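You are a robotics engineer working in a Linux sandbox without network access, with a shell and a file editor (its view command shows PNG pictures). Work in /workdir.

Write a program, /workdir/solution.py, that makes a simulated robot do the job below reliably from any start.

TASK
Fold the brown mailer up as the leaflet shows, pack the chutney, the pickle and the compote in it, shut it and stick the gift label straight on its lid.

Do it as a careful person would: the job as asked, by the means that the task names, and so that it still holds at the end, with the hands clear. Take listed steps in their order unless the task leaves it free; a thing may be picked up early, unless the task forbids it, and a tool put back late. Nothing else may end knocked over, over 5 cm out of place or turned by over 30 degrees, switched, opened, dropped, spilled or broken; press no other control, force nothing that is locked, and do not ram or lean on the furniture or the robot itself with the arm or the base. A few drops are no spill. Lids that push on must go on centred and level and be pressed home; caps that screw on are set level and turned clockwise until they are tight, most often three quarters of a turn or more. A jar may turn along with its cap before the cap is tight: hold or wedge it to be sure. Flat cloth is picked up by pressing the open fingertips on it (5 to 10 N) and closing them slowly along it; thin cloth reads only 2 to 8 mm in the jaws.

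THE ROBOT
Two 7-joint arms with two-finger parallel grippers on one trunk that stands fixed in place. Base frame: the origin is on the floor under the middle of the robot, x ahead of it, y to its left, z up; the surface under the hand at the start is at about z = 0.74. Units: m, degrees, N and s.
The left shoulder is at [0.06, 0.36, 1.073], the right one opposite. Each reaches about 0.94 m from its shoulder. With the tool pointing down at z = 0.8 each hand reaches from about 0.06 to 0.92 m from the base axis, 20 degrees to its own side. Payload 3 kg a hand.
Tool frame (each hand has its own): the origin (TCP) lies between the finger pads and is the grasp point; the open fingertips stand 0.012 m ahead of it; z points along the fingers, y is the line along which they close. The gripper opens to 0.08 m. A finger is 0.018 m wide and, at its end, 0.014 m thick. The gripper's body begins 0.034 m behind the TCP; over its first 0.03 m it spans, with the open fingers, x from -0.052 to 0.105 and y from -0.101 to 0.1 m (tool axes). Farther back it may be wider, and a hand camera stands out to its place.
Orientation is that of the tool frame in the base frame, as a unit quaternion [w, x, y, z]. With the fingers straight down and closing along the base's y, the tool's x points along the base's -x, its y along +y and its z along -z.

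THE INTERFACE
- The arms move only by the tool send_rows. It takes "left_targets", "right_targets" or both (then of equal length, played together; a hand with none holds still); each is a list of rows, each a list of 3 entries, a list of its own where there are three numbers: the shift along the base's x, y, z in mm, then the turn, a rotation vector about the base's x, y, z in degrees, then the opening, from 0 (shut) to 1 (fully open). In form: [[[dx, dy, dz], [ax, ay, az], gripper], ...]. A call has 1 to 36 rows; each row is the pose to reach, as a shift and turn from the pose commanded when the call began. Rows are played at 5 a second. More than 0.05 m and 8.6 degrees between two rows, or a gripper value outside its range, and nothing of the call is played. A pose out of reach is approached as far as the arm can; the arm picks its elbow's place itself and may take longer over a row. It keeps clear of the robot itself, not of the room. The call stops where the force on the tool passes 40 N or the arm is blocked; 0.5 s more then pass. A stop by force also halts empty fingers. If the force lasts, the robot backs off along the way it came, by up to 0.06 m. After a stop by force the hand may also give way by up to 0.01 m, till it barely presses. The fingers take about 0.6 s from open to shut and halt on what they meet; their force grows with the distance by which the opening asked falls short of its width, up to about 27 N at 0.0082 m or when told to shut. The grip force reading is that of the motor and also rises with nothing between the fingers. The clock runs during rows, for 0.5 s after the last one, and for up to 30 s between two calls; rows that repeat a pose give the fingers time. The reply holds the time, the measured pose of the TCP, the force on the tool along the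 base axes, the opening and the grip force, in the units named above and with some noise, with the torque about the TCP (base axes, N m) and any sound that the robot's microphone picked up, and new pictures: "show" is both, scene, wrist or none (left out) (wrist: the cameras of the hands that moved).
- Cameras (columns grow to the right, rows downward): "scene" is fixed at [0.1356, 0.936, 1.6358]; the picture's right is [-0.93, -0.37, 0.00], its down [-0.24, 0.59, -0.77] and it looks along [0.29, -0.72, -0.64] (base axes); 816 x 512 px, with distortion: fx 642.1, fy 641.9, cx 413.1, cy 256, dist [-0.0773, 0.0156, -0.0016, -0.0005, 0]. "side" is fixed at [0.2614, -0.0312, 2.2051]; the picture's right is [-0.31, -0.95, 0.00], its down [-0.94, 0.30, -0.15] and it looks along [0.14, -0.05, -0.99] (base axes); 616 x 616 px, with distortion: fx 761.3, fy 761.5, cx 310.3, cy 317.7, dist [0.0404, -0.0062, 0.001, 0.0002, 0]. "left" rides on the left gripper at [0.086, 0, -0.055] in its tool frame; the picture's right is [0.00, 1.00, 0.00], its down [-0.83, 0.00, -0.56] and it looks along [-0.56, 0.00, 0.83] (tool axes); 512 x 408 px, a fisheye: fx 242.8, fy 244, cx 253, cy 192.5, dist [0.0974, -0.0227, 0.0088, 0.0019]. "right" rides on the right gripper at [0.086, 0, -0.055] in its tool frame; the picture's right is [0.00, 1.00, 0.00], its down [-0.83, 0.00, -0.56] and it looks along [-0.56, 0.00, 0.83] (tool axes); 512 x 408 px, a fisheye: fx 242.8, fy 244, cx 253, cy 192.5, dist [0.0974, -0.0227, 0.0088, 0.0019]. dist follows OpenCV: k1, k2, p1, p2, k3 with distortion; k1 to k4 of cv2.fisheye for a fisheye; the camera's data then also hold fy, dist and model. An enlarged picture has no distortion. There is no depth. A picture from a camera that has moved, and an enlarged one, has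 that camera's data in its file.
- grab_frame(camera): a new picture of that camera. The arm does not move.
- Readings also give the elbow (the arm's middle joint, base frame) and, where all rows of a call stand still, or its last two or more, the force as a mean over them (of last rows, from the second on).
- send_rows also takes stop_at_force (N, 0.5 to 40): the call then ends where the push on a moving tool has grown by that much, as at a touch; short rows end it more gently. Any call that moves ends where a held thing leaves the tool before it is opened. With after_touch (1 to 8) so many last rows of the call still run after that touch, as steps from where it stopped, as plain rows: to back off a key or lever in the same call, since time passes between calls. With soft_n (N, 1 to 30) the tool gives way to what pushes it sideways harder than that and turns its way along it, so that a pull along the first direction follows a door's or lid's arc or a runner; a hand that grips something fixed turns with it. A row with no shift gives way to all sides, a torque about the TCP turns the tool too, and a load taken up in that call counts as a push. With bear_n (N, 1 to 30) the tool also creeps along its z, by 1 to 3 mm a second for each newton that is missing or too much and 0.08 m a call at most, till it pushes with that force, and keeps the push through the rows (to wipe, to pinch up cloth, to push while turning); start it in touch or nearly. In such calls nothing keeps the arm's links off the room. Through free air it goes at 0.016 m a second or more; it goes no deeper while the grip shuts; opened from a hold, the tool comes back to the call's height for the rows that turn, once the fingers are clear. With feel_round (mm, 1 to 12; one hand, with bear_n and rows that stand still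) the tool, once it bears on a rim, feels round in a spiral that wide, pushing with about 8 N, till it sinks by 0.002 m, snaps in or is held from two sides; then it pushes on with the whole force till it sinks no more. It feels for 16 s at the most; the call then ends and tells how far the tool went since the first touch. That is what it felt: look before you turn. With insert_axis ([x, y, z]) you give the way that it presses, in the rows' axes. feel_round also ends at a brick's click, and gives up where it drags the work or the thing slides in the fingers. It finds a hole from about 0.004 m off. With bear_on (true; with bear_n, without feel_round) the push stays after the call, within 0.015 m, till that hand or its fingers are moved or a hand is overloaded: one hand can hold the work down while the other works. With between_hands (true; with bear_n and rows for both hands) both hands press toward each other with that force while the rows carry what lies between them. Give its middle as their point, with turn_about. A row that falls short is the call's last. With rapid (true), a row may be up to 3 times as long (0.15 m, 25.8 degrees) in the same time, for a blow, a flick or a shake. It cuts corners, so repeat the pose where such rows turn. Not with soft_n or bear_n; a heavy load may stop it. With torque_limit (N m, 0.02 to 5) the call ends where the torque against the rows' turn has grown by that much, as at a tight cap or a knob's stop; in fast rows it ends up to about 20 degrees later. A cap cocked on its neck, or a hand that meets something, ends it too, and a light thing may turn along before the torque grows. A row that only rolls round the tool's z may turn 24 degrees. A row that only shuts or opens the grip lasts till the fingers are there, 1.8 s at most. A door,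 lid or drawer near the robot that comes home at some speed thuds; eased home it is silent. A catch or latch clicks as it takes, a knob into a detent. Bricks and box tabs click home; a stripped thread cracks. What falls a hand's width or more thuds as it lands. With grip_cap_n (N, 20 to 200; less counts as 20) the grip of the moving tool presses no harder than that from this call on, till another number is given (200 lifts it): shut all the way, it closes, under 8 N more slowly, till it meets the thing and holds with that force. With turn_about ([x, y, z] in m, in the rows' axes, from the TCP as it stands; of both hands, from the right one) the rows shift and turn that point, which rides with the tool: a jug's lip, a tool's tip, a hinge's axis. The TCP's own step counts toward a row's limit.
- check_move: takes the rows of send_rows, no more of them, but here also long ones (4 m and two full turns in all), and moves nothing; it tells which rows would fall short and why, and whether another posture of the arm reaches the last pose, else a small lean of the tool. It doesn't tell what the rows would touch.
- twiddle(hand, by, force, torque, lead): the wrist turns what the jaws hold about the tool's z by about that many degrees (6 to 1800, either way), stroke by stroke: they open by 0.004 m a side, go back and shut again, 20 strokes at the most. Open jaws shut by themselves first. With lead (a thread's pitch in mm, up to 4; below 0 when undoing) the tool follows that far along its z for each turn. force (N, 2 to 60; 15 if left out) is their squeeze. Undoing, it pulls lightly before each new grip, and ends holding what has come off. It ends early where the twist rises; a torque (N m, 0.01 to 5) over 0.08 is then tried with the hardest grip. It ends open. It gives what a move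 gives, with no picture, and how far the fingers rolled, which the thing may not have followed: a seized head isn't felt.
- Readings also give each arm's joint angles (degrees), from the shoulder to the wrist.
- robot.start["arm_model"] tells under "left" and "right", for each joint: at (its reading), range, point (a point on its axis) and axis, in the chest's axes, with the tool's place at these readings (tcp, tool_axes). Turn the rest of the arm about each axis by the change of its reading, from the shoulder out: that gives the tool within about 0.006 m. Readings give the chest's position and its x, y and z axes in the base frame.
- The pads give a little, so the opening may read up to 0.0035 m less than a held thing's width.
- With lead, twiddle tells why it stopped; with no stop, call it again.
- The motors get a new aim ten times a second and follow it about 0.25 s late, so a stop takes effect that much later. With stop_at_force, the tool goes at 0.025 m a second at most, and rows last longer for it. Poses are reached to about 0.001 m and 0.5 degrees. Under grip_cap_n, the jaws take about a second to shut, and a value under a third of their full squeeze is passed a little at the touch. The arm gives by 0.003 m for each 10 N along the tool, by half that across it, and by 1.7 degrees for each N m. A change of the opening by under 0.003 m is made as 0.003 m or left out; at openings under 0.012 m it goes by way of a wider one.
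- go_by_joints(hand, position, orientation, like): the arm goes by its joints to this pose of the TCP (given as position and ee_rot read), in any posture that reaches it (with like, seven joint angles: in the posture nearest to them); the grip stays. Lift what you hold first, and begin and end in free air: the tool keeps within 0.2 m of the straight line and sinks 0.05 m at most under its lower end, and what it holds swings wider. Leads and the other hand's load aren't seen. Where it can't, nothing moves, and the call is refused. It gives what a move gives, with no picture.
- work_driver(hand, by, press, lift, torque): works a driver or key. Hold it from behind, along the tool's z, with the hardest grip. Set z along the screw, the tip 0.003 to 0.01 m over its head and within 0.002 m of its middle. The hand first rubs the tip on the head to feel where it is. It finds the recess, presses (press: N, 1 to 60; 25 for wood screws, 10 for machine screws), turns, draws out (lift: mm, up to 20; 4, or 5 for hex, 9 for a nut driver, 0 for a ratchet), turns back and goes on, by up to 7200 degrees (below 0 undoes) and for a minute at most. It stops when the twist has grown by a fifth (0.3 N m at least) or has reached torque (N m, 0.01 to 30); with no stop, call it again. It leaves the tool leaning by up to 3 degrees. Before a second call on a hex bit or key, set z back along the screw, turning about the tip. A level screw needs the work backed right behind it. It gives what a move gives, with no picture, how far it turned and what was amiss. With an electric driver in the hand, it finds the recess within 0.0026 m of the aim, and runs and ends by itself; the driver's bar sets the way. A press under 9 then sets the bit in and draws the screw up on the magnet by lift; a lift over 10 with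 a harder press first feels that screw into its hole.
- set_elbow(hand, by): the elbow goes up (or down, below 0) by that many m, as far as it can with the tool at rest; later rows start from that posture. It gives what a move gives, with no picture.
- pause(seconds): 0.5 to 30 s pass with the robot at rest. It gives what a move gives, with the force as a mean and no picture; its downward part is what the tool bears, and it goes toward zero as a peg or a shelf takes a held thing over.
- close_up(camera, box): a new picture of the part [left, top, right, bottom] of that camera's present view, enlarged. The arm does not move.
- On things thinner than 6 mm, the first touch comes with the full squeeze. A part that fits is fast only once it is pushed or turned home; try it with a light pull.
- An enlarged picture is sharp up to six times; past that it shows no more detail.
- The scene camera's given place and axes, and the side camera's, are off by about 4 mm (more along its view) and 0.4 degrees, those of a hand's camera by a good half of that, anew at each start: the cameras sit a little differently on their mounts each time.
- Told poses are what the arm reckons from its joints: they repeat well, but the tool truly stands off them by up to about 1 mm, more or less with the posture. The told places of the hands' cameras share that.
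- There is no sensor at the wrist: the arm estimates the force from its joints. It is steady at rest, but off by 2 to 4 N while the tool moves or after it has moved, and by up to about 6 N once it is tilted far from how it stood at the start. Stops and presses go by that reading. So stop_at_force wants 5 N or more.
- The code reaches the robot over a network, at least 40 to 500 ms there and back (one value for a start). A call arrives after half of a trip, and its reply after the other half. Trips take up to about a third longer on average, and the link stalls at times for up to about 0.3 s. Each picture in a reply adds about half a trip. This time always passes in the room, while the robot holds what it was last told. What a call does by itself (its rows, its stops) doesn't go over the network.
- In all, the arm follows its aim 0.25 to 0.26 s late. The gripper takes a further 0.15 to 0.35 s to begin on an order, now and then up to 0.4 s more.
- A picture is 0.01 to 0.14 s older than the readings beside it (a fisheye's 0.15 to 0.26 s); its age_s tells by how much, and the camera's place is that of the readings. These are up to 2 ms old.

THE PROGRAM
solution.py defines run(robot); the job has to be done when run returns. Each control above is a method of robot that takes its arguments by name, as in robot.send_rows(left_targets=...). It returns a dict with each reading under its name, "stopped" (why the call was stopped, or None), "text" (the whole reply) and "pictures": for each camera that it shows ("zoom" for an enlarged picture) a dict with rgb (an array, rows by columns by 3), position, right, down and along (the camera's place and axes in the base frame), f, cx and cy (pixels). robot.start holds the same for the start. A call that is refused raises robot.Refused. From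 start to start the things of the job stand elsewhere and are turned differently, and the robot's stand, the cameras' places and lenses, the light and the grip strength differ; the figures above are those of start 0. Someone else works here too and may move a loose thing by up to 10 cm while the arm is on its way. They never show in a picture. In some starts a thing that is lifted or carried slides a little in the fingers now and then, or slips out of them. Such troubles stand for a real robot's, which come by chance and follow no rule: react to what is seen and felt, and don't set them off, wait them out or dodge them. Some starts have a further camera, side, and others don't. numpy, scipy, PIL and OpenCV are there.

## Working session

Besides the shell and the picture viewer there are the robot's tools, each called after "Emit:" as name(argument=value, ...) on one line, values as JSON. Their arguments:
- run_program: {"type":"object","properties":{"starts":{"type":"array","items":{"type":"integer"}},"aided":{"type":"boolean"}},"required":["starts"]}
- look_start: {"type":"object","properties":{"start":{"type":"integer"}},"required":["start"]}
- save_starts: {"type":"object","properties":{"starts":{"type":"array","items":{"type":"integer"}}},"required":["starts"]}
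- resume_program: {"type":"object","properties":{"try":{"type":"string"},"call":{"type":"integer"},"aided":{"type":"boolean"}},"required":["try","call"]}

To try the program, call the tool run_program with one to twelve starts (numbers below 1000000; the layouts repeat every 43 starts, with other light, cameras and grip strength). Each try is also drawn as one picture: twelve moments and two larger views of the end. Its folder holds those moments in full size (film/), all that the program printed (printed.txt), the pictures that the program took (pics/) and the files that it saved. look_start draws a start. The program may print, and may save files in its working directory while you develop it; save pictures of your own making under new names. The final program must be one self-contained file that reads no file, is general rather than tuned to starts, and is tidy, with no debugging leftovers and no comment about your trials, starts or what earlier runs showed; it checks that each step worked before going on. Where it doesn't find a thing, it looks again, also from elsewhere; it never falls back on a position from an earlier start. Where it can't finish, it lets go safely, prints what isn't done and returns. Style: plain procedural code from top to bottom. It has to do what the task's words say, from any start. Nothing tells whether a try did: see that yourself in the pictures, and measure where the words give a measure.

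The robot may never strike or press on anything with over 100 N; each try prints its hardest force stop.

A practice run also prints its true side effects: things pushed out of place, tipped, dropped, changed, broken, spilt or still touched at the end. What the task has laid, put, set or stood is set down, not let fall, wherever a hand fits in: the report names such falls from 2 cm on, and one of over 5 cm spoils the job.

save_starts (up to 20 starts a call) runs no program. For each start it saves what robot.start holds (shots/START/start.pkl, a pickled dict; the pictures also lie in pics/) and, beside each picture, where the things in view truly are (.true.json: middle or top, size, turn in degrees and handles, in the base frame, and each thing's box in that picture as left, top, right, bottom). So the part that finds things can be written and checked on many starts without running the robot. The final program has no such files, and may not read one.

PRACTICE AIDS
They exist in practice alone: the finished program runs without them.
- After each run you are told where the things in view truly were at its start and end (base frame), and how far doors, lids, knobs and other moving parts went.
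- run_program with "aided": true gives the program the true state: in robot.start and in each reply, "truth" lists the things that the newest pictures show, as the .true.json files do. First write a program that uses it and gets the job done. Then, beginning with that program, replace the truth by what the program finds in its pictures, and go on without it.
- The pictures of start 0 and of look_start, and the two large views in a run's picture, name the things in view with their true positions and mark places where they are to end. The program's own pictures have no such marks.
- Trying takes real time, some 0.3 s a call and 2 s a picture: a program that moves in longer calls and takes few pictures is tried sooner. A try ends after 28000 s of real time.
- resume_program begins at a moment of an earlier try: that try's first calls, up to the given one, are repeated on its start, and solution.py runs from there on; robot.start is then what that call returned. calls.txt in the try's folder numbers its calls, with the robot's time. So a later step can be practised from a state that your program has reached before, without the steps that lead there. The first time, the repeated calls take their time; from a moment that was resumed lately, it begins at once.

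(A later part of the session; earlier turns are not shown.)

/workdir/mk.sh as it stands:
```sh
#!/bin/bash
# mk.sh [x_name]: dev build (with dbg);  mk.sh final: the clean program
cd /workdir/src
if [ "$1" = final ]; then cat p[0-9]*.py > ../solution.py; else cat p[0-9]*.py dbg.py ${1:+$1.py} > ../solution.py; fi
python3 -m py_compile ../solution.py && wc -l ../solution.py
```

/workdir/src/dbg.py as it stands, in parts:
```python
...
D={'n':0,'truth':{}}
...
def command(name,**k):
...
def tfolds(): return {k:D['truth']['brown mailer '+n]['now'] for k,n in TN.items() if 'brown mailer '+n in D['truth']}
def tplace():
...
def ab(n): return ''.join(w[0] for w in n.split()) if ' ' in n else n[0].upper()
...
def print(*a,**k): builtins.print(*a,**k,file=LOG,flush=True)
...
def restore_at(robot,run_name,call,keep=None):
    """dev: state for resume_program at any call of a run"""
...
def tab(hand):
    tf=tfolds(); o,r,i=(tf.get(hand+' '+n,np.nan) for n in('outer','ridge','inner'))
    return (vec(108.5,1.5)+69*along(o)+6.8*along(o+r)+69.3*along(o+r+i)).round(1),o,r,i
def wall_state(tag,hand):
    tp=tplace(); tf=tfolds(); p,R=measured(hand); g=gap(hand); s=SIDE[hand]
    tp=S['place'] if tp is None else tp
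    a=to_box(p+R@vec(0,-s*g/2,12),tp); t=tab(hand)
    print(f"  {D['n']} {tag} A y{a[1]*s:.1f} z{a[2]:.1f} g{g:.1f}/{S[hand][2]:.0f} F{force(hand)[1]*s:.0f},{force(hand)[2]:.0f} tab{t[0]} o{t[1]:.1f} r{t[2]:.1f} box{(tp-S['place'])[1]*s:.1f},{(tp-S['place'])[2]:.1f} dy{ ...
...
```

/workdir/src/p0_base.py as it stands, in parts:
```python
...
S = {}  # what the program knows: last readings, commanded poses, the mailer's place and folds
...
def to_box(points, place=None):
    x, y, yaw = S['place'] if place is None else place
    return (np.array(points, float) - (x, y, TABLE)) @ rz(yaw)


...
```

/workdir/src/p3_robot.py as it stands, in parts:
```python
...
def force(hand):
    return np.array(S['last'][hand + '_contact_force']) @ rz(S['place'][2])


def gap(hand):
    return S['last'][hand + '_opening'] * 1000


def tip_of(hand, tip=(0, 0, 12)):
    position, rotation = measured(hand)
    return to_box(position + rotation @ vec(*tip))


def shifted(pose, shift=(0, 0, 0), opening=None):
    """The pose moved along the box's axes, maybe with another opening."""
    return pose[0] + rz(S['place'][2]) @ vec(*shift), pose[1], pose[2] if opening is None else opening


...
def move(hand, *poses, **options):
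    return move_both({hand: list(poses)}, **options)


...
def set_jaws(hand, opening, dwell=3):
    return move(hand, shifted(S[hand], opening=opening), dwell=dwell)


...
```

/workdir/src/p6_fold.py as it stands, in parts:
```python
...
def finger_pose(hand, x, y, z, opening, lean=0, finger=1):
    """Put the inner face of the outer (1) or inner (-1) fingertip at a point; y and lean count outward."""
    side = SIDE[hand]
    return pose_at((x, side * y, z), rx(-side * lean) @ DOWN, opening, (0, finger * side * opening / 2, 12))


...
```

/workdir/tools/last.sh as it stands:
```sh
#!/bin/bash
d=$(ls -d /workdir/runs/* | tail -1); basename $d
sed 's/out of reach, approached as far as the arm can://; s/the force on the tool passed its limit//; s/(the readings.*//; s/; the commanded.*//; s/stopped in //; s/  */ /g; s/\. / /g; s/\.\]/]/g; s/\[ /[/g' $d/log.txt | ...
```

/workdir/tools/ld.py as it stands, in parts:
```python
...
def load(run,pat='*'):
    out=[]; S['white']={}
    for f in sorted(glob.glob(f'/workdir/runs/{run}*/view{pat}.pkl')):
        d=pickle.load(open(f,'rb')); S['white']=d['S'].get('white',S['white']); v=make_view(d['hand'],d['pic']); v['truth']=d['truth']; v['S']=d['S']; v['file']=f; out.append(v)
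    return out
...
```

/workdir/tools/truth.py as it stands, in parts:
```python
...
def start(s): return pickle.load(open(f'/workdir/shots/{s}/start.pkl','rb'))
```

Emit:
resume_program(try="098_start17", call=250, aided=true)

```text
start 17: the program ran to its end; ended at 555 s after 48 calls; force stops 0; side effects: jam box right front ear is still touched; jam box right back ear is still touched; jam box right dust is still touched; picture: runs/099_start17/film.png
truly, at the start (base frame, m): brown mailer middle [0.394, 0.037, 0.741], turned -83.0 degrees; chutney middle [0.452, 0.383, 0.762], turned -177.0 degrees; brown mailer inside top [0.398, 0.037, 0.743], turned -83.0 degrees; pickle middle [0.338, 0.344, 0.762], turned 4.0 degrees; compote middle [0.619, 0.35, 0.762], turned 72.0 degrees; gift label middle [0.649, -0.197, 0.815], turned -56.0 degrees; brown mailer back wall middle [0.494, 0.05, 0.741], turned to -0.0 degrees (shut 90.0, open 0.0); brown mailer right back ear middle [0.51, -0.085, 0.741], turned to 0.0 degrees (shut 90.0, open 0.0); brown mailer right outer wall middle [0.412, -0.105, 0.741], turned to 0.0 degrees (shut 90.0, open 0.0); brown mailer lid middle [0.593, 0.062, 0.741], turned to -0.0 degrees (shut 90.0, open 0.0); brown mailer right lid wing middle [0.609, -0.06, 0.741], turned to 0.0 degrees (shut 90.0, open 0.0); brown mailer right wall top middle [0.417, -0.143, 0.741], turned to 0.0 degrees (shut 90.0, open 0.0); brown mailer right inner wall middle [0.421, -0.18, 0.741], turned to 0.0 degrees (shut 90.0, open 0.0); brown mailer left back ear middle [0.476, 0.183, 0.741], turned to 0.0 degrees (shut 90.0, open 0.0); brown mailer front wall middle [0.294, 0.024, 0.741], turned to 0.0 degrees (shut 90.0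, open 0.0); brown mailer right front ear middle [0.312, -0.11, 0.741], turned to -0.0 degrees (shut 90.0, open 0.0)
truly, at the end (base frame, m): brown mailer middle [0.456, 0.127, 0.741], turned -88.0 degrees; chutney middle [0.534, 0.52, 0.762], turned -177.0 degrees; brown mailer inside top [0.46, 0.128, 0.743], turned -88.0 degrees; pickle middle [0.625, 0.55, 0.762], turned 19.0 degrees; compote middle [0.609, 0.46, 0.762], turned 72.0 degrees; gift label middle [0.649, -0.197, 0.815], turned -56.0 degrees; brown mailer right back ear middle [0.495, 0.024, 0.774], turned to 89.7 degrees (shut 90.0, open 0.0); brown mailer left wall top middle [0.453, 0.233, 0.811], turned to 88.6 degrees (shut 90.0, open 0.0); brown mailer right front ear middle [0.423, 0.021, 0.775], turned to 89.9 degrees (shut 90.0, open 0.0); brown mailer left lid wing middle [0.517, 0.252, 0.877], turned to -1.5 degrees (shut 90.0, open 0.0); brown mailer right outer wall middle [0.461, -0.015, 0.742], turned to 0.3 degrees (shut 90.0, open 0.0); brown mailer right lid wing middle [0.526, 0.007, 0.877], turned to -4.5 degrees (shut 90.0, open 0.0); brown mailer left outer wall middle [0.453, 0.236, 0.776], turned to 89.6 degrees (shut 90.0, open 0.0); brown mailer left inner wall middle [0.453, 0.229, 0.777], turned to 90.8 degrees (shut 90.0, open 0.0); brown mailer left front ear middle [0.416, 0.231, 0.775], turned to 89.6 degrees (shut 90.0, open 0.0); brown mailer left back ear middle [0.489, 0.234, 0.774], turned to 89.6 degrees (shut 90.0, open 0.0)
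truly, parts that move: brown mailer back wall turns from 90 (shut) to 0 (open) degrees: -0 at the start, -0 to 92 on the way, 92 at the end; brown mailer right back ear turns from 90 (shut) to 0 (open) degrees: 0 at the start, 0 to 172 on the way, 89.7 at the end; brown mailer right outer wall turns from 90 (shut) to 0 (open) degrees: 0 at the start, 0 to 0.3 on the way, 0.3 at the end; brown mailer lid turns from 90 (shut) to 0 (open) degrees: -0 at the start, -0.7 to -0 on the way, -0.5 at the end; brown mailer right lid wing turns from 90 (shut) to 0 (open) degrees: 0 at the start, -8.5 to 0.5 on the way, -4.5 at the end; brown mailer right wall top turns from 90 (shut) to 0 (open) degrees: 0 at the start, -0.2 to 0.5 on the way, 0.4 at the end; brown mailer right inner wall turns from 90 (shut) to 0 (open) degrees: 0 at the start, 0 to 24.2 on the way, 24.1 at the end; brown mailer left back ear turns from 90 (shut) to 0 (open) degrees: 0 at the start, 0 to 172 on the way, 89.6 at the end
```

```bash
cd /workdir; tools/last.sh 130 | head -50
```

```text
099_start17
098_start17 250
 251 A y81.5 z34.6 g28.2/28 F1,4 tab[73.4 16.4] o90.4 r10.6 box-0.4,0.0 dy0.0 e92,92 H18
 252 A y93.8 z33.7 g15.5/14 F2,3 tab[89.8 7.9] o90.5 r38.3 box-0.4,0.0 dy-0.3 e90,90 H18
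 253 A y71.7 z34.1 g59.8/60 F0,-0 tab[64.4 21.7] o89.1 r26.5 box-0.1,0.0 dy-0.3 e90,90 H18
 254 A y96.4 z28.3 g36.3/36 F5,19 tab[96 4.2] o90.3 r65.8 box2.4,-0.2 dy-1.1 e90,90 H16
 255 A y98.7 z27.9 g31.3/31 F7,31 tab[99.5 3.8] o90.2 r68.0 box2.4,-0.2 dy-1.0 e90,90 H16
 257 A y99.6 z27.8 g28.2/27 F3,31 tab[100.4 3.6] o89.9 r69.3 box2.1,-0.4 dy-0.1 e90,90 H16
 259 A y100.2 z27.7 g24.5/23 F-1,30 tab[102.2 3.5] o90.0 r69.9 box2.4,-0.4 dy0.9 e90,90 H16
 261 A y100.3 z27.7 g20.1/19 F-5,30 tab[102.2 3.5] o89.9 r70.4 box2.9,-0.4 dy2.5 e90,90 H16
 263 A y100.4 z27.8 g17.0/15 F-8,29 tab[102.2 3.5] o89.9 r70.4 box3.1,-0.4 dy3.8 e90,90 H16
 265 A y97.9 z27.9 g23.2/23 F-5,29 tab[100.8 3.6] o89.8 r69.6 box3.1,-0.5 dy3.3 e90,90 H16
 267 A y95.5 z27.9 g28.2/28 F-6,28 tab[100.6 3.6] o89.8 r69.7 box3.1,-0.5 dy3.2 e90,90 H16
 269 A y87.5 z31.6 g44.3/44 F-0,-1 tab[82 8.4] o89.1 r57.9 box3.4,-0.5 dy-0.3 e90,90 H17
 270 A y95.6 z31.8 g13.9/14 F8,-1 tab[94.2 5.5] o90.4 r55.8 box0.9,-0.2 dy-2.4 e91,91 H17
 271 A y70.1 z32.1 g60.5/60 F-0,-1 tab[63.6 21.2] o87.1 r49.0 box-0.3,-0.2 dy-0.2 e90,90 H17
 272 A y99.8 z27.9 g36.0/36 F8,20 tab[102.2 3.7] o90.1 r68.1 box-0.3,-0.2 dy-1.8 e90,90 H16
 273 A y100.1 z27.9 g31.9/31 F2,29 tab[102.1 3.5] o90.0 r69.8 box-0.3,-0.2 dy-0.0 e90,90 H16
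 275 A y100.0 z27.7 g28.2/27 F-2,28 tab[102.1 3.5] o90.0 r70.3 box0.2,-0.4 dy1.4 e90,90 H16
 277 A y100.5 z27.8 g24.8/23 F-6,28 tab[102.1 3.5] o89.9 r70.3 box0.7,-0.4 dy2.2 e90,90 H15
 279 A y100.4 z27.9 g20.8/19 F-9,28 tab[102.1 3.5] o89.9 r70.3 box1.2,-0.5 dy3.8 e90,90 H15
 281 A y100.4 z27.9 g17.0/15 F-12,28 tab[102.1 3.5] o89.9 r70.3 box2.2,-0.6 dy4.7 e90,90 H15
 283 A y98.1 z28.0 g23.2/23 F-8,28 tab[100.8 3.6] o89.8 r69.6 box2.7,-0.6 dy3.5 e90,90 H16
 285 A y96.0 z28.0 g28.2/28 F-8,28 tab[100.6 3.6] o89.8 r69.7 box2.7,-0.6 dy3.1 e90,90 H16
 287 A y88.4 z31.9 g44.3/44 F-1,-0 tab[82.5 8.1] o89.0 r59.4 box2.7,-0.6 dy-0.4 e90,90 H16
 STOP 288 row 8 (left hand): the held thing left the tool
 290 A y95.7 z33.7 g13.9/14 F2,-1 tab[94 5.6] o90.3 r55.2 box-0.1,0.0 dy-1.5 e90,90 H20
 291 A y71.3 z34.0 g60.5/60 F-1,-1 tab[63.2 21.8] o86.9 r48.2 box-0.4,0.0 dy-0.4 e90,90 H20
 292 A y99.3 z27.9 g36.0/36 F4,14 tab[99.8 3.6] o90.4 r68.8 box-0.4,0.0 dy-1.0 e91,91 H20
 SOUND 293 heard: click, click
 293 A y99.8 z26.4 g31.0/31 F0,22 tab[102.2 2 ] o90.3 r83.4 box-0.4,0.0 dy1.0 e90,90 H19
 295 A y97.9 z25.8 g34.1/34 F-3,25 tab[102.2 1.2] o90.0 r89.6 box-0.4,0.0 dy1.4 e90,90 H20
 297 A y93.1 z34.0 g44.0/44 F-1,-0 tab[101 1.4] o89.6 r88.6 box-0.4,0.0 dy-0.0 e90,90 H21
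 298 A y93.1 z113.8 g44.0/44 F-2,-1 tab[101 1.4] o89.6 r88.6 box-0.4,0.1 dy-0.1 e90,90 H20
[298 555s] latch left | [-0.5 0.4 -0.1] lo=37/90 lr=0/89 li=55/91 ri=25 rw=0/-4 | F [-1 -2 -1] [1 -2 20] sw [0, 51]
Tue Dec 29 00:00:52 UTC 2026
```

```bash
cd /workdir; python3 - <<'EOF'
import json,glob
seen={}
for f in sorted(glob.glob('shots/0/pics/*.true.json'))+sorted(glob.glob('shots/1/pics/*.true.json')):
    t=json.load(open(f)); t=t['things'] if isinstance(t,dict) else t
    for x in t:
        if x['name'] not in seen and 'mailer' in x['name'] and 'right' not in x['name']:
            seen[x['name']]=1; print({k:v for k,v in x.items() if k!='box'})
EOF
grep -h "back wall turns\|front wall turns" -o runs/09[6-9]*/printed.txt | head; ls runs/099_start17; cat runs/099_start17/printed.txt | cut -c1-300 | head
```

```text
{'name': 'brown mailer', 'centre': [0.431, -0.148, 0.741], 'size': [0.216, 0.133, 0.003], 'yaw': -110.0, 'tilt': 0, 'foot_top_z': [0.74, 0.743]}
{'name': 'brown mailer inside', 'top': [0.435, -0.149, 0.743], 'size': [0.172, 0.106], 'yaw': -110.0}
{'name': 'brown mailer lid', 'centre': [0.619, -0.217, 0.741], 'moves': 'turns', 'axis': [-0.35, -0.94, 0.0], 'pivot': [0.558, -0.194, 0.741], 'now': -0.0, 'shut_open': [90.0, 0.0]}
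{'name': 'brown mailer left inner wall', 'centre': [0.506, 0.057, 0.741], 'handles': [[0.515, 0.082, 0.741]], 'moves': 'turns', 'axis': [0.94, -0.35, 0.0], 'pivot': [0.495, 0.025, 0.741], 'now': 0.0, 'shut_open': [90.0, 0.0]}
{'name': 'brown mailer back wall', 'centre': [0.526, -0.183, 0.741], 'moves': 'turns', 'axis': [-0.35, -0.94, 0.0], 'pivot': [0.493, -0.171, 0.741], 'now': -0.0, 'shut_open': [90.0, 0.0]}
{'name': 'brown mailer left wall top', 'centre': [0.493, 0.022, 0.741], 'moves': 'turns', 'axis': [0.94, -0.35, 0.0], 'pivot': [0.492, 0.019, 0.741], 'now': 0.0, 'shut_open': [90.0, 0.0]}
{'name': 'brown mailer tuck flap', 'centre': [0.709, -0.25, 0.741], 'handles': [[0.73, -0.258, 0.741]], 'moves': 'turns', 'axis': [-0.35, -0.94, 0.0], 'pivot': [0.68, -0.239, 0.741], 'now': -0.0, 'shut_open': [90.0, 0.0]}
{'name': 'brown mailer left outer wall', 'centre': [0.48, -0.013, 0.741], 'moves': 'turns', 'axis': [0.94, -0.35, 0.0], 'pivot': [0.468, -0.046, 0.741], 'now': 0.0, 'shut_open': [90.0, 0.0]}
{'name': 'brown mailer left back ear', 'centre': [0.539, 0.043, 0.741], 'handles': [[0.532, 0.067, 0.741]], 'moves': 'turns', 'axis': [0.99, 0.1, 0.0], 'pivot': [0.544, 0.013, 0.741], 'now': 0.0, 'shut_open': [90.0, 0.0]}
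{'name': 'brown mailer left lid wing', 'centre': [0.641, 0.041, 0.741], 'handles': [[0.652, 0.068, 0.741]], 'moves': 'turns', 'axis': [0.99, 0.1, 0.0], 'pivot': [0.641, 0.015, 0.741], 'now': 0.0, 'shut_open': [90.0, 0.0]}
calls.txt
film
film.png
log.txt
printed.txt
solution.py
```

```bash
cd /workdir; cat > src/x_latch.py <<'EOF'
BEDS=[('098_start17',250),('098_start5',257),('098_start0',279),('098_start3',273),('098_start23',257),('098_start25',287)]
def bed(robot):
    def t(r,c): return float([l for l in open(f'/workdir/runs/{r}/calls.txt') if l.split()[0]==str(c)][0].split()[1])
    r,c=min(BEDS,key=lambda b:abs(t(*b)-robot.start['time_s'])); restore_at(robot,r,c,'right'); print(r,c)
    S['folds'].update({'left outer':37,'left inner':55})
def walls():
    t=D['truth']; tp=tplace()
    for n in ('left lid wing','right lid wing','right front ear','right back ear','left front ear','left back ear','back wall','front wall'):
        x=t.get('brown mailer '+n)
        if x: print('    ',n,to_box(np.array(x['centre'])*1000,tp),x['now'])
def astride(y, z, opening): return finger_pose('left', 0, y, z, opening, finger=0)
def prelude():
    hand='left'
    move(hand, astride(99, 34, 22), astride(100, 34, 18), astride(101, 34, 14), speed=15, dwell=3)
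    S['place'][1] += tip_of(hand)[1] + gap(hand) / 2 - 109.2
    set_jaws(hand, 60, 2)
    move(hand, astride(124, 33, 60), astride(124, 28, 60), astride(120, 24, 54), astride(116, 22, 46),
             astride(116, 22, 40), astride(116, 22, 36), speed=25, dwell=2)
def run(robot):
    bed(robot)
    D['wall']='left'; wall_state('','left'); hand='left'; S['clicks']=0
    prelude()
    for opening in (31,27,23):
        move(hand, astride(116, 22, S[hand][2]), *[astride(116, 22, opening)] * 4, astride(116, 18, opening), speed=12)
        command('pause', seconds=3)
    if S['clicks']: return
    r=command('grab_frame',camera='scene'); cv2.imwrite('blocked_scene.png',r['pictures']['scene']['rgb'][:,:,::-1]); print(list(tfolds()))
    print(tfolds())
    command('grab_frame',camera='left'); print(tfolds())
    r=command('grab_frame',camera='right');  cv2.imwrite('blocked_right.png',r['pictures']['right']['rgb'][:,:,::-1]); walls()
    for k in range(6):
        move('right',shifted(S['right'],(0,0,1)),speed=5,dwell=3); print('prong up',k+1)
        if S['clicks']: break
    walls()
EOF
./mk.sh x_latch
```

```text
1710 ../solution.py
```

Emit:
resume_program(try="098_start17", call=250, aided=true)

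```text
start 17: the program ran to its end; ended at 408 s after 10 calls; force stops 1, the hardest at 40 N; side effects: jam box right front ear is still touched; jam box right back ear is still touched; jam box left inner is still touched; jam box left roll is still touched; picture: runs/100_start17/film.png
truly, at the start (base frame, m): brown mailer middle [0.394, 0.037, 0.741], turned -83.0 degrees; chutney middle [0.452, 0.383, 0.762], turned -177.0 degrees; brown mailer inside top [0.398, 0.037, 0.743], turned -83.0 degrees; pickle middle [0.338, 0.344, 0.762], turned 4.0 degrees; compote middle [0.619, 0.35, 0.762], turned 72.0 degrees; gift label middle [0.649, -0.197, 0.815], turned -56.0 degrees; brown mailer back wall middle [0.494, 0.05, 0.741], turned to -0.0 degrees (shut 90.0, open 0.0); brown mailer right back ear middle [0.51, -0.085, 0.741], turned to 0.0 degrees (shut 90.0, open 0.0); brown mailer right outer wall middle [0.412, -0.105, 0.741], turned to 0.0 degrees (shut 90.0, open 0.0); brown mailer lid middle [0.593, 0.062, 0.741], turned to -0.0 degrees (shut 90.0, open 0.0); brown mailer right lid wing middle [0.609, -0.06, 0.741], turned to 0.0 degrees (shut 90.0, open 0.0); brown mailer right wall top middle [0.417, -0.143, 0.741], turned to 0.0 degrees (shut 90.0, open 0.0); brown mailer right inner wall middle [0.421, -0.18, 0.741], turned to 0.0 degrees (shut 90.0, open 0.0); brown mailer left back ear middle [0.476, 0.183, 0.741], turned to 0.0 degrees (shut 90.0, open 0.0); brown mailer front wall middle [0.294, 0.024, 0.741], turned to 0.0 degrees (shut 90.0, open 0.0); brown mailer right front ear middle [0.312, -0.11, 0.741], turned to -0.0 degrees (shut 90.0, open 0.0)
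truly, at the end (base frame, m): brown mailer middle [0.455, 0.13, 0.741], turned -89.0 degrees; chutney middle [0.534, 0.52, 0.762], turned -177.0 degrees; brown mailer inside top [0.459, 0.13, 0.743], turned -89.0 degrees; pickle middle [0.625, 0.55, 0.762], turned 19.0 degrees; compote middle [0.609, 0.46, 0.762], turned 72.0 degrees; gift label middle [0.649, -0.197, 0.815], turned -56.0 degrees; brown mailer left outer wall middle [0.453, 0.239, 0.776], turned to 89.6 degrees (shut 90.0, open 0.0); brown mailer left inner wall middle [0.453, 0.232, 0.777], turned to 93.5 degrees (shut 90.0, open 0.0); brown mailer left wall top middle [0.453, 0.235, 0.811], turned to 86.3 degrees (shut 90.0, open 0.0); brown mailer left back ear middle [0.489, 0.236, 0.774], turned to 89.6 degrees (shut 90.0, open 0.0); brown mailer left front ear middle [0.417, 0.234, 0.774], turned to 89.6 degrees (shut 90.0, open 0.0); brown mailer right back ear middle [0.494, 0.025, 0.774], turned to 88.0 degrees (shut 90.0, open 0.0); brown mailer right front ear middle [0.422, 0.023, 0.774], turned to 87.4 degrees (shut 90.0, open 0.0); brown mailer right outer wall middle [0.459, -0.013, 0.742], turned to 0.2 degrees (shut 90.0, open 0.0); brown mailer right lid wing middle [0.526, 0.009, 0.877], turned to -5.0 degrees (shut 90.0, open 0.0); brown mailer right wall top middle [0.46, -0.051, 0.742], turned to 0.4 degrees (shut 90.0, open 0.0)
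truly, parts that move: brown mailer back wall turns from 90 (shut) to 0 (open) degrees: -0 at the start, -0 to -0 on the way, -0 at the end; brown mailer right back ear turns from 90 (shut) to 0 (open) degrees: 0 at the start, 0 to 92.3 on the way, 88 at the end; brown mailer right outer wall turns from 90 (shut) to 0 (open) degrees: 0 at the start, 0 to 0.3 on the way, 0.2 at the end; brown mailer lid turns from 90 (shut) to 0 (open) degrees: -0 at the start, -0 to -0 on the way, -0 at the end; brown mailer right lid wing turns from 90 (shut) to 0 (open) degrees: 0 at the start, -5.1 to 0 on the way, -5 at the end; brown mailer right wall top turns from 90 (shut) to 0 (open) degrees: 0 at the start, 0 to 0.4 on the way, 0.4 at the end; brown mailer right inner wall turns from 90 (shut) to 0 (open) degrees: 0 at the start, 0 to 0 on the way, 0 at the end; brown mailer left back ear turns from 90 (shut) to 0 (open) degrees: 0 at the start, 0 to 92.4 on the way, 89.6 at the end
```

```bash
cd /workdir; tools/last.sh 330 | head -60
```

```text
100_start17
098_start17 250
 251 A y81.5 z34.6 g28.2/28 F1,4 tab[73.4 16.4] o90.4 r10.6 box-0.4,0.0 dy0.0 e92,92 H18
 252 A y93.8 z33.4 g15.5/14 F3,5 tab[89.8 7.9] o90.5 r38.5 box-0.1,0.0 dy-0.5 e90,90 H18
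 253 A y71.7 z34.5 g59.5/60 F-1,0 tab[63.8 21.4] o89.7 r27.5 box-0.1,0.0 dy-0.4 e90,90 H18
 254 A y97.5 z28.2 g35.7/36 F9,20 tab[98.2 4 ] o90.3 r65.9 box2.7,-0.2 dy-2.2 e90,90 H17
 255 A y99.5 z28.0 g31.0/31 F10,31 tab[102.1 3.8] o90.2 r67.7 box2.7,-0.2 dy-1.9 e90,90 H16
 257 A y99.9 z27.8 g27.6/27 F6,29 tab[102.1 3.5] o90.0 r70.2 box2.7,-0.2 dy-0.7 e90,90 H16
 SOUND 258 heard: click, click
 STOP 258 stopped (left hand): at 40 N 
 259 A y99.8 z26.3 g23.2/23 F0,3 tab[101.5 1.7] o89.7 r86.3 box3.7,-0.4 dy0.6 e90,90 H2
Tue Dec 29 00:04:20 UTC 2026
```

```bash
cd /workdir; python3 - <<'EOF'
p='/workdir/src/x_latch.py'; s=open(p).read()
s=s[:s.index('def run(robot)')]+'''def run(robot):
    bed(robot)
    D['wall']='left'; hand='left'; S['clicks']=0
    prelude()
    for opening in (31,27,23):
        move(hand, astride(116, 22, S[hand][2]), *[astride(116, 22, opening)] * 4, astride(116, 18, opening), speed=12)
        command('pause', seconds=6)
        if tab(hand)[0][0]>101.7: break
    if S['clicks']: return
    command('pause', seconds=6)
    r=command('grab_frame',camera='scene'); cv2.imwrite('blocked_scene.png',r['pictures']['scene']['rgb'][:,:,::-1])
    print({ab(k):v for k,v in tfolds().items()})
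    command('grab_frame',camera='left'); print({ab(k):v for k,v in tfolds().items()})
    r=command('grab_frame',camera='right');  cv2.imwrite('blocked_right.png',r['pictures']['right']['rgb'][:,:,::-1]); walls()
    for k in range(6):
        move('right',shifted(S['right'],(0,0,1)),speed=5,dwell=3); print('prong up',k+1)
        if S['clicks']: break
    walls()
'''
open(p,'w').write(s)
EOF
./mk.sh x_latch
```

```text
1712 ../solution.py
```

Emit:
resume_program(try="098_start17", call=250, aided=true)

```text
start 17: the program ran to its end; ended at 407 s after 11 calls; force stops 1, the hardest at 40 N; side effects: jam box right front ear is still touched; jam box right back ear is still touched; jam box right dust is still touched; jam box left roll is still touched; picture: runs/101_start17/film.png
truly, at the start (base frame, m): brown mailer middle [0.394, 0.037, 0.741], turned -83.0 degrees; chutney middle [0.452, 0.383, 0.762], turned -177.0 degrees; brown mailer inside top [0.398, 0.037, 0.743], turned -83.0 degrees; pickle middle [0.338, 0.344, 0.762], turned 4.0 degrees; compote middle [0.619, 0.35, 0.762], turned 72.0 degrees; gift label middle [0.649, -0.197, 0.815], turned -56.0 degrees; brown mailer back wall middle [0.494, 0.05, 0.741], turned to -0.0 degrees (shut 90.0, open 0.0); brown mailer right back ear middle [0.51, -0.085, 0.741], turned to 0.0 degrees (shut 90.0, open 0.0); brown mailer right outer wall middle [0.412, -0.105, 0.741], turned to 0.0 degrees (shut 90.0, open 0.0); brown mailer lid middle [0.593, 0.062, 0.741], turned to -0.0 degrees (shut 90.0, open 0.0); brown mailer right lid wing middle [0.609, -0.06, 0.741], turned to 0.0 degrees (shut 90.0, open 0.0); brown mailer right wall top middle [0.417, -0.143, 0.741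], turned to 0.0 degrees (shut 90.0, open 0.0); brown mailer right inner wall middle [0.421, -0.18, 0.741], turned to 0.0 degrees (shut 90.0, open 0.0); brown mailer left back ear middle [0.476, 0.183, 0.741], turned to 0.0 degrees (shut 90.0, open 0.0); brown mailer front wall middle [0.294, 0.024, 0.741], turned to 0.0 degrees (shut 90.0, open 0.0); brown mailer right front ear middle [0.312, -0.11, 0.741], turned to -0.0 degrees (shut 90.0, open 0.0)
truly, at the end (base frame, m): brown mailer middle [0.455, 0.129, 0.741], turned -88.0 degrees; chutney middle [0.534, 0.52, 0.762], turned -177.0 degrees; brown mailer inside top [0.459, 0.129, 0.743], turned -88.0 degrees; pickle middle [0.625, 0.55, 0.762], turned 19.0 degrees; compote middle [0.609, 0.46, 0.762], turned 72.0 degrees; gift label middle [0.649, -0.197, 0.815], turned -56.0 degrees; brown mailer left outer wall middle [0.453, 0.237, 0.776], turned to 89.6 degrees (shut 90.0, open 0.0); brown mailer left inner wall middle [0.453, 0.23, 0.777], turned to 91.6 degrees (shut 90.0, open 0.0); brown mailer left wall top middle [0.453, 0.234, 0.811], turned to 87.8 degrees (shut 90.0, open 0.0); brown mailer left back ear middle [0.488, 0.235, 0.774], turned to 89.6 degrees (shut 90.0, open 0.0); brown mailer left front ear middle [0.417, 0.233, 0.774], turned to 89.6 degrees (shut 90.0, open 0.0); brown mailer right back ear middle [0.494, 0.024, 0.774], turned to 88.9 degrees (shut 90.0, open 0.0); brown mailer right front ear middle [0.422, 0.022, 0.774], turned to 88.2 degrees (shut 90.0, open 0.0); brown mailer right outer wall middle [0.459, -0.014, 0.742], turned to 0.2 degrees (shut 90.0, open 0.0); brown mailer right lid wing middle [0.525, 0.008, 0.877], turned to -5.1 degrees (shut 90.0, open 0.0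); brown mailer right wall top middle [0.46, -0.052, 0.742], turned to 0.4 degrees (shut 90.0, open 0.0)
truly, parts that move: brown mailer back wall turns from 90 (shut) to 0 (open) degrees: -0 at the start, -0 to -0 on the way, -0 at the end; brown mailer right back ear turns from 90 (shut) to 0 (open) degrees: 0 at the start, 0 to 92.3 on the way, 88.9 at the end; brown mailer right outer wall turns from 90 (shut) to 0 (open) degrees: 0 at the start, 0 to 0.3 on the way, 0.2 at the end; brown mailer lid turns from 90 (shut) to 0 (open) degrees: -0 at the start, -0 to -0 on the way, -0 at the end; brown mailer right lid wing turns from 90 (shut) to 0 (open) degrees: 0 at the start, -5.1 to 0 on the way, -5.1 at the end; brown mailer right wall top turns from 90 (shut) to 0 (open) degrees: 0 at the start, 0 to 0.4 on the way, 0.4 at the end; brown mailer right inner wall turns from 90 (shut) to 0 (open) degrees: 0 at the start, 0 to 0 on the way, 0 at the end; brown mailer left back ear turns from 90 (shut) to 0 (open) degrees: 0 at the start, 0 to 92.4 on the way, 89.6 at the end
```

```bash
cd /workdir; tools/last.sh 330 | head -60
```

```text
101_start17
098_start17 250
 252 A y93.8 z33.4 g15.5/14 F3,5 tab[89.8 7.9] o90.5 r38.5 box-0.1,0.0 dy-0.5 e90,90 H18
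 253 A y71.7 z34.5 g59.5/60 F-1,0 tab[63.8 21.4] o89.7 r27.5 box-0.1,0.0 dy-0.4 e90,90 H18
 254 A y97.5 z28.2 g35.7/36 F9,20 tab[98.2 4 ] o90.3 r65.9 box2.7,-0.2 dy-2.2 e90,90 H17
 255 A y99.5 z28.0 g31.0/31 F10,31 tab[102.1 3.8] o90.2 r67.7 box2.7,-0.2 dy-1.9 e90,90 H16
 SOUND 257 heard: click, click
 STOP 257 stopped (left hand): at 40 N 
{'lbe': 89.6, 'lfe': 89.6, 'lo': 89.6, 'lr': 87.8, 'li': 91.6, 'rbe': 89.0, 'rfe': 88.3, 'ro': 0.2, 'rr': 0.4, 'rw': -5.1}
{'lbe': 89.6, 'lfe': 89.6, 'lo': 89.6, 'lr': 87.8, 'li': 91.6, 'rbe': 89.0, 'rfe': 88.3, 'ro': 0.2, 'rr': 0.4, 'rw': -5.1}
 right lid wing [66.5 -122.8 137 ] -5.1
 right front ear [-36.1 -106.2 34 ] 88.3
 right back ear [35.9 -106 34 ] 89.0
 left front ear [-35.7 104.9 34 ] 89.6
 left back ear [35.3 105.1 34 ] 89.6
 261 A y98.3 z26.0 g30.7/31 F0,3 tab[101 1.5] o89.6 r87.8 box2.7,-0.4 dy-0.6 e90,90 H-1
prong up 1
 right lid wing [66.5 -122.8 137 ] -5.1
 right front ear [-36.1 -106.2 34 ] 88.2
 right back ear [35.9 -106 34 ] 88.9
 left front ear [-35.7 104.9 34 ] 89.6
 left back ear [35.3 105.1 34 ] 89.6
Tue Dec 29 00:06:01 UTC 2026
```

```bash
cd /workdir; cat >> src/dbg.py <<'EOF'
_c2=command
def command(name,**k):
    r=_c2(name,**k)
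    if name=='pause' and D.get('wall'): wall_state('wait',D['wall'])
    return r
EOF
python3 - <<'EOF'
p='/workdir/src/x_latch.py'; s=open(p).read()
s=s[:s.index('def run(robot)')]+'''def run(robot):
    bed(robot)
    D['wall']='left'; hand='left'; S['clicks']=0
    prelude()
    opening=31
    move(hand, astride(116, 22, S[hand][2]), *[astride(116, 22, opening)] * 4, astride(116, 18, opening), speed=12)
    walls()
    for k in range(4):
        move('right',shifted(S['right'],(0,0,1.5)),speed=10); print('prong up',k+1)
        if S['clicks']: break
    walls()
    for k in range(10):
        if S['clicks']: break
        command('pause',seconds=1.5)
'''
open(p,'w').write(s)
EOF
./mk.sh x_latch
```

```text
1713 ../solution.py
```

Emit:
resume_program(try="098_start17", call=250, aided=true)

```text
start 17: the program ran to its end; ended at 416 s after 19 calls; force stops 0; side effects: jam box right front ear is still touched; jam box right back ear is still touched; jam box left inner is still touched; jam box left roll is still touched; picture: runs/102_start17/film.png
truly, at the start (base frame, m): brown mailer middle [0.394, 0.037, 0.741], turned -83.0 degrees; chutney middle [0.452, 0.383, 0.762], turned -177.0 degrees; brown mailer inside top [0.398, 0.037, 0.743], turned -83.0 degrees; pickle middle [0.338, 0.344, 0.762], turned 4.0 degrees; compote middle [0.619, 0.35, 0.762], turned 72.0 degrees; gift label middle [0.649, -0.197, 0.815], turned -56.0 degrees; brown mailer back wall middle [0.494, 0.05, 0.741], turned to -0.0 degrees (shut 90.0, open 0.0); brown mailer right back ear middle [0.51, -0.085, 0.741], turned to 0.0 degrees (shut 90.0, open 0.0); brown mailer right outer wall middle [0.412, -0.105, 0.741], turned to 0.0 degrees (shut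 90.0, open 0.0); brown mailer lid middle [0.593, 0.062, 0.741], turned to -0.0 degrees (shut 90.0, open 0.0); brown mailer right lid wing middle [0.609, -0.06, 0.741], turned to 0.0 degrees (shut 90.0, open 0.0); brown mailer right wall top middle [0.417, -0.143, 0.741], turned to 0.0 degrees (shut 90.0, open 0.0); brown mailer right inner wall middle [0.421, -0.18, 0.741], turned to 0.0 degrees (shut 90.0, open 0.0); brown mailer left back ear middle [0.476, 0.183, 0.741], turned to 0.0 degrees (shut 90.0, open 0.0); brown mailer front wall middle [0.294, 0.024, 0.741], turned to 0.0 degrees (shut 90.0, open 0.0); brown mailer right front ear middle [0.312, -0.11, 0.741], turned to -0.0 degrees (shut 90.0, open 0.0)
truly, at the end (base frame, m): brown mailer middle [0.456, 0.128, 0.741], turned -89.0 degrees; chutney middle [0.534, 0.52, 0.762], turned -177.0 degrees; brown mailer inside top [0.46, 0.128, 0.743], turned -89.0 degrees; pickle middle [0.625, 0.55, 0.762], turned 19.0 degrees; compote middle [0.609, 0.46, 0.762], turned 72.0 degrees; gift label middle [0.649, -0.197, 0.815], turned -56.0 degrees; brown mailer left outer wall middle [0.453, 0.237, 0.776], turned to 89.9 degrees (shut 90.0, open 0.0); brown mailer left inner wall middle [0.453, 0.229, 0.779], turned to 109.4 degrees (shut 90.0, open 0.0); brown mailer left wall top middle [0.453, 0.233, 0.812], turned to 69.3 degrees (shut 90.0, open 0.0); brown mailer left back ear middle [0.489, 0.234, 0.774], turned to 89.6 degrees (shut 90.0, open 0.0); brown mailer left front ear middle [0.413, 0.232, 0.778], turned to 89.9 degrees (shut 90.0, open 0.0); brown mailer right back ear middle [0.494, 0.022, 0.774], turned to 86.0 degrees (shut 90.0, open 0.0); brown mailer right front ear middle [0.418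, 0.02, 0.778], turned to 85.4 degrees (shut 90.0, open 0.0); brown mailer right outer wall middle [0.459, -0.015, 0.742], turned to 0.3 degrees (shut 90.0, open 0.0); brown mailer right lid wing middle [0.525, 0.007, 0.877], turned to -4.9 degrees (shut 90.0, open 0.0); brown mailer right wall top middle [0.46, -0.053, 0.742], turned to 0.4 degrees (shut 90.0, open 0.0)
truly, parts that move: brown mailer back wall turns from 90 (shut) to 0 (open) degrees: -0 at the start, -0 to -0 on the way, -0 at the end; brown mailer right back ear turns from 90 (shut) to 0 (open) degrees: 0 at the start, 0 to 92.3 on the way, 86 at the end; brown mailer right outer wall turns from 90 (shut) to 0 (open) degrees: 0 at the start, 0 to 0.3 on the way, 0.3 at the end; brown mailer lid turns from 90 (shut) to 0 (open) degrees: -0 at the start, -0 to -0 on the way, -0 at the end; brown mailer right lid wing turns from 90 (shut) to 0 (open) degrees: 0 at the start, -5.1 to 0 on the way, -4.9 at the end; brown mailer right wall top turns from 90 (shut) to 0 (open) degrees: 0 at the start, 0 to 0.4 on the way, 0.4 at the end; brown mailer right inner wall turns from 90 (shut) to 0 (open) degrees: 0 at the start, 0 to 0 on the way, 0 at the end; brown mailer left back ear turns from 90 (shut) to 0 (open) degrees: 0 at the start, 0 to 92.4 on the way, 89.6 at the end
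```

```bash
cd /workdir; tools/last.sh 330 | head -60
```

```text
102_start17
098_start17 250
 252 A y93.8 z33.4 g15.5/14 F3,5 tab[89.8 7.9] o90.5 r38.5 box-0.1,0.0 dy-0.5 e90,90 H18
 253 A y71.7 z34.5 g59.5/60 F-1,0 tab[63.8 21.4] o89.7 r27.5 box-0.1,0.0 dy-0.4 e90,90 H18
 254 A y96.9 z28.2 g36.0/36 F7,20 tab[97 4.1] o90.3 r65.8 box2.2,-0.4 dy-1.3 e90,90 H17
 255 A y99.2 z28.0 g31.0/31 F8,30 tab[100.6 3.7] o90.2 r67.9 box2.2,-0.4 dy-1.2 e90,90 H16
 right lid wing [66.6 -123.2 137 ] -5.0
 right front ear [-36 -105.7 34 ] 89.0
 right back ear [36.1 -104.5 34 ] 90.6
 left front ear [-35.9 104.3 34 ] 90.3
 left back ear [36.1 104.6 34 ] 90.3
 256 A y99.2 z27.9 g31.0/31 F7,30 tab[100.6 3.7] o90.1 r68.7 box2.2,-0.4 dy-1.2 e90,90 H10
prong up 1
 257 A y99.2 z27.9 g31.0/31 F7,30 tab[100.7 3.6] o90.0 r69.1 box2.2,-0.4 dy-1.2 e90,90 H8
prong up 2
 258 A y99.3 z27.9 g31.0/31 F8,30 tab[100.7 3.6] o90.0 r69.2 box2.2,-0.5 dy-1.3 e90,90 H4
prong up 3
 259 A y99.3 z27.9 g31.0/31 F8,31 tab[100.6 3.6] o90.0 r69.2 box2.2,-0.5 dy-1.3 e90,90 H2
prong up 4
 right lid wing [66.4 -123.2 137 ] -4.9
 right front ear [-37.2 -106.7 35 ] 86.7
 right back ear [35.8 -107.5 34 ] 86.0
 left front ear [-37.3 104.3 35 ] 90.1
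 left back ear [35.7 104.6 34 ] 90.2
 260 wait A y99.6 z27.9 g31.0/31 F8,30 tab[100.7 3.6] o90.0 r69.3 box1.9,-0.5 dy-1.3 e90,90 H2
 261 wait A y99.5 z27.9 g31.0/31 F7,30 tab[100.7 3.6] o89.9 r69.3 box1.9,-0.5 dy-1.2 e90,90 H2
 262 wait A y99.5 z27.9 g31.0/31 F7,30 tab[100.7 3.6] o89.9 r69.3 box1.9,-0.5 dy-1.2 e90,90 H2
 263 wait A y99.5 z27.9 g31.0/31 F7,30 tab[100.7 3.6] o89.9 r69.3 box1.9,-0.5 dy-1.2 e90,90 H2
 264 wait A y99.5 z27.9 g31.0/31 F7,30 tab[100.7 3.6] o89.9 r69.3 box1.9,-0.5 dy-1.2 e90,90 H2
 265 wait A y99.4 z27.9 g31.0/31 F7,30 tab[100.7 3.6] o89.9 r69.3 box1.9,-0.5 dy-1.1 e90,90 H2
 266 wait A y99.7 z28.0 g31.0/31 F7,30 tab[100.6 3.6] o89.9 r69.3 box1.9,-0.5 dy-1.4 e90,90 H2
 267 wait A y99.7 z28.0 g31.0/31 F7,30 tab[100.6 3.6] o89.9 r69.3 box1.9,-0.5 dy-1.4 e90,90 H2
 268 wait A y99.6 z28.0 g31.0/31 F7,30 tab[100.6 3.6] o89.9 r69.3 box1.9,-0.5 dy-1.3 e90,90 H2
 269 wait A y99.6 z28.0 g31.0/31 F7,30 tab[100.6 3.6] o89.9 r69.3 box1.9,-0.5 dy-1.3 e90,90 H2
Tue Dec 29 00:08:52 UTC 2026
```

```bash
cd /workdir; python3 - <<'EOF'
p='/workdir/src/x_latch.py'; s=open(p).read()
s=s[:s.index('def walls')]+'''def walls():
    t=D['truth']; tp=tplace()
    print('     ',*[f"{ab(n)}{to_box(np.array(t['brown mailer '+n]['centre'])*1000,tp)}" for n in ('right lid wing','right front ear','right back ear','left front ear','left back ear') if 'brown mailer '+n in t],gap('right'),force('right'))
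'''+s[s.index('def astride'):s.index('def run(robot)')]+'''def run(robot):
    bed(robot)
    D['wall']='left'; hand='left'; S['clicks']=0
    walls()
    set_jaws('right',53); walls()
    move('right',shifted(S['right'],(0,0,0.5)),speed=10); walls()
    prelude()
    walls()
    for opening in (31,27,23,19):
        move(hand, astride(116, 22, S[hand][2]), *[astride(116, 22, opening)] * 4, astride(116, 18, opening), speed=12)
        command('pause', seconds=2)
        if S['clicks']: break
    walls()
'''
open(p,'w').write(s)
EOF
./mk.sh x_latch
```

```text
1710 ../solution.py
```

Emit:
resume_program(try="098_start17", call=250, aided=true)

```text
start 17: the program ran to its end; ended at 399 s after 10 calls; force stops 0; side effects: jam box right front ear is still touched; jam box right back ear is still touched; jam box left roll is still touched; picture: runs/103_start17/film.png
truly, at the start (base frame, m): brown mailer middle [0.394, 0.037, 0.741], turned -83.0 degrees; chutney middle [0.452, 0.383, 0.762], turned -177.0 degrees; brown mailer inside top [0.398, 0.037, 0.743], turned -83.0 degrees; pickle middle [0.338, 0.344, 0.762], turned 4.0 degrees; compote middle [0.619, 0.35, 0.762], turned 72.0 degrees; gift label middle [0.649, -0.197, 0.815], turned -56.0 degrees; brown mailer back wall middle [0.494, 0.05, 0.741], turned to -0.0 degrees (shut 90.0, open 0.0); brown mailer right back ear middle [0.51, -0.085, 0.741], turned to 0.0 degrees (shut 90.0, open 0.0); brown mailer right outer wall middle [0.412, -0.105, 0.741], turned to 0.0 degrees (shut 90.0, open 0.0); brown mailer lid middle [0.593, 0.062, 0.741], turned to -0.0 degrees (shut 90.0, open 0.0); brown mailer right lid wing middle [0.609, -0.06, 0.741], turned to 0.0 degrees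 (shut 90.0, open 0.0); brown mailer right wall top middle [0.417, -0.143, 0.741], turned to 0.0 degrees (shut 90.0, open 0.0); brown mailer right inner wall middle [0.421, -0.18, 0.741], turned to 0.0 degrees (shut 90.0, open 0.0); brown mailer left back ear middle [0.476, 0.183, 0.741], turned to 0.0 degrees (shut 90.0, open 0.0); brown mailer front wall middle [0.294, 0.024, 0.741], turned to 0.0 degrees (shut 90.0, open 0.0); brown mailer right front ear middle [0.312, -0.11, 0.741], turned to -0.0 degrees (shut 90.0, open 0.0)
truly, at the end (base frame, m): brown mailer middle [0.457, 0.129, 0.741], turned -88.0 degrees; chutney middle [0.534, 0.52, 0.762], turned -177.0 degrees; brown mailer inside top [0.461, 0.129, 0.743], turned -88.0 degrees; pickle middle [0.625, 0.55, 0.762], turned 19.0 degrees; compote middle [0.609, 0.46, 0.762], turned 72.0 degrees; gift label middle [0.649, -0.197, 0.815], turned -56.0 degrees; brown mailer left outer wall middle [0.453, 0.237, 0.776], turned to 90.4 degrees (shut 90.0, open 0.0); brown mailer left inner wall middle [0.453, 0.231, 0.777], turned to 95.1 degrees (shut 90.0, open 0.0); brown mailer left wall top middle [0.453, 0.234, 0.811], turned to 85.3 degrees (shut 90.0, open 0.0); brown mailer left back ear middle [0.489, 0.236, 0.774], turned to 90.0 degrees (shut 90.0, open 0.0); brown mailer left front ear middle [0.416, 0.233, 0.775], turned to 90.0 degrees (shut 90.0, open 0.0); brown mailer right back ear middle [0.497, 0.025, 0.774], turned to 88.9 degrees (shut 90.0, open 0.0); brown mailer right front ear middle [0.424, 0.022, 0.775], turned to 87.8 degrees (shut 90.0, open 0.0); brown mailer right outer wall middle [0.462, -0.014, 0.742], turned to 0.2 degrees (shut 90.0, open 0.0); brown mailer right lid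 wing middle [0.528, 0.009, 0.877], turned to -4.1 degrees (shut 90.0, open 0.0); brown mailer right wall top middle [0.464, -0.051, 0.742], turned to 0.4 degrees (shut 90.0, open 0.0)
truly, parts that move: brown mailer back wall turns from 90 (shut) to 0 (open) degrees: -0 at the start, -0 to -0 on the way, -0 at the end; brown mailer right back ear turns from 90 (shut) to 0 (open) degrees: 0 at the start, 0 to 92.3 on the way, 88.9 at the end; brown mailer right outer wall turns from 90 (shut) to 0 (open) degrees: 0 at the start, 0 to 0.3 on the way, 0.2 at the end; brown mailer lid turns from 90 (shut) to 0 (open) degrees: -0 at the start, -0 to -0 on the way, -0 at the end; brown mailer right lid wing turns from 90 (shut) to 0 (open) degrees: 0 at the start, -5.1 to 0 on the way, -4.1 at the end; brown mailer right wall top turns from 90 (shut) to 0 (open) degrees: 0 at the start, 0 to 0.4 on the way, 0.4 at the end; brown mailer right inner wall turns from 90 (shut) to 0 (open) degrees: 0 at the start, 0 to 0 on the way, 0 at the end; brown mailer left back ear turns from 90 (shut) to 0 (open) degrees: 0 at the start, 0 to 92.4 on the way, 90 at the end
```

```bash
cd /workdir; tools/last.sh 330 | head -60
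```

```text
103_start17
098_start17 250
 rlw[66.7 -123.3 137 ] rfe[-35.7 -104 34 ] rbe[35.4 -103.3 34 ] lfe[-36 104.1 34 ] lbe[36.1 103.8 34 ] 47.4 [-1.5 -3 18.4]
 252 A y81.2 z33.8 g28.2/28 F1,4 tab[73.6 16.3] o90.4 r11.0 box-0.4,0.6 dy0.3 e91,91 H-1
 rlw[65.5 -122.9 137 ] rfe[-35.8 -104.6 34 ] rbe[35.2 -105.6 34 ] lfe[-36 104.5 34 ] lbe[36 104.5 34 ] 53.0 [-1.9 -0.7 -0.8]
 253 A y81.2 z33.7 g28.2/28 F1,2 tab[73.7 16.2] o90.4 r11.0 box-0.4,0.6 dy0.3 e91,91 H14
 rlw[65.5 -122.9 137 ] rfe[-35.8 -104.6 34 ] rbe[35.2 -104.6 34 ] lfe[-36 104.5 34 ] lbe[36 104.5 34 ] 53.0 [1.4 -2.5 13.5]
 STOP 254 row 2 (left hand): the held thing left the tool
 256 A y94.4 z34.1 g15.2/14 F5,-1 tab[90.3 7.7] o90.4 r39.6 box0.8,0.7 dy-1.8 e90,90 H20
 257 A y70.9 z33.9 g59.8/60 F-1,-1 tab[64.2 23.8] o87.6 r24.0 box-0.3,0.7 dy-0.7 e90,90 H20
 258 A y98.6 z27.8 g36.0/36 F6,13 tab[99.5 3.7] o90.4 r68.7 box1.7,0.4 dy-2.4 e91,91 H18
 rlw[66.3 -122.9 137 ] rfe[-37.1 -106 35 ] rbe[36 -104.8 34 ] lfe[-37.1 104.2 35 ] lbe[35.9 104.4 34 ] 52.400000000000006 [-0.7 0.1 18 ]
 SOUND 259 heard: click, click
 259 A y99.8 z26.4 g31.0/31 F1,22 tab[102.1 2 ] o90.4 r82.5 box1.7,0.4 dy-1.0 e90,90 H17
 260 wait A y99.7 z26.1 g31.0/31 F1,21 tab[102.1 1.7] o90.4 r85.2 box1.7,0.4 dy-0.9 e90,90 H18
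 rlw[66.3 -122.9 137 ] rfe[-37.1 -106 35 ] rbe[35.9 -105.8 34 ] lfe[-37.1 105.2 35 ] lbe[36 105.4 34 ] 52.400000000000006 [-0.4 0.1 17.7]
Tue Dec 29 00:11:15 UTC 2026
```

```bash
cd /workdir; python3 - <<'EOF'
p='/workdir/src/x_latch.py'; s=open(p).read()
s=s[:s.index('def run(robot)')]+'''def run(robot):
    bed(robot)
    D['wall']='left'; hand='left'; S['clicks']=0
    walls()
    move('right',shifted(S['right'],(0,0,1),54),speed=1); walls()
    move('right',shifted(S['right'],(0,0,0.3)),speed=10); walls()
    set_jaws(hand, 60, 2)
    move(hand, astride(124, 33, 60), astride(124, 28, 60), astride(120, 24, 54), astride(116, 22, 46),
             astride(116, 22, 40), astride(116, 22, 36), speed=25, dwell=2)
    walls()
    for opening in (31,27,23,19):
        move(hand, astride(116, 22, S[hand][2]), *[astride(116, 22, opening)] * 4, astride(116, 18, opening), speed=12)
        command('pause', seconds=2)
        if S['clicks']: break
    walls()
'''
open(p,'w').write(s)
EOF
./mk.sh x_latch
```

```text
1712 ../solution.py
```

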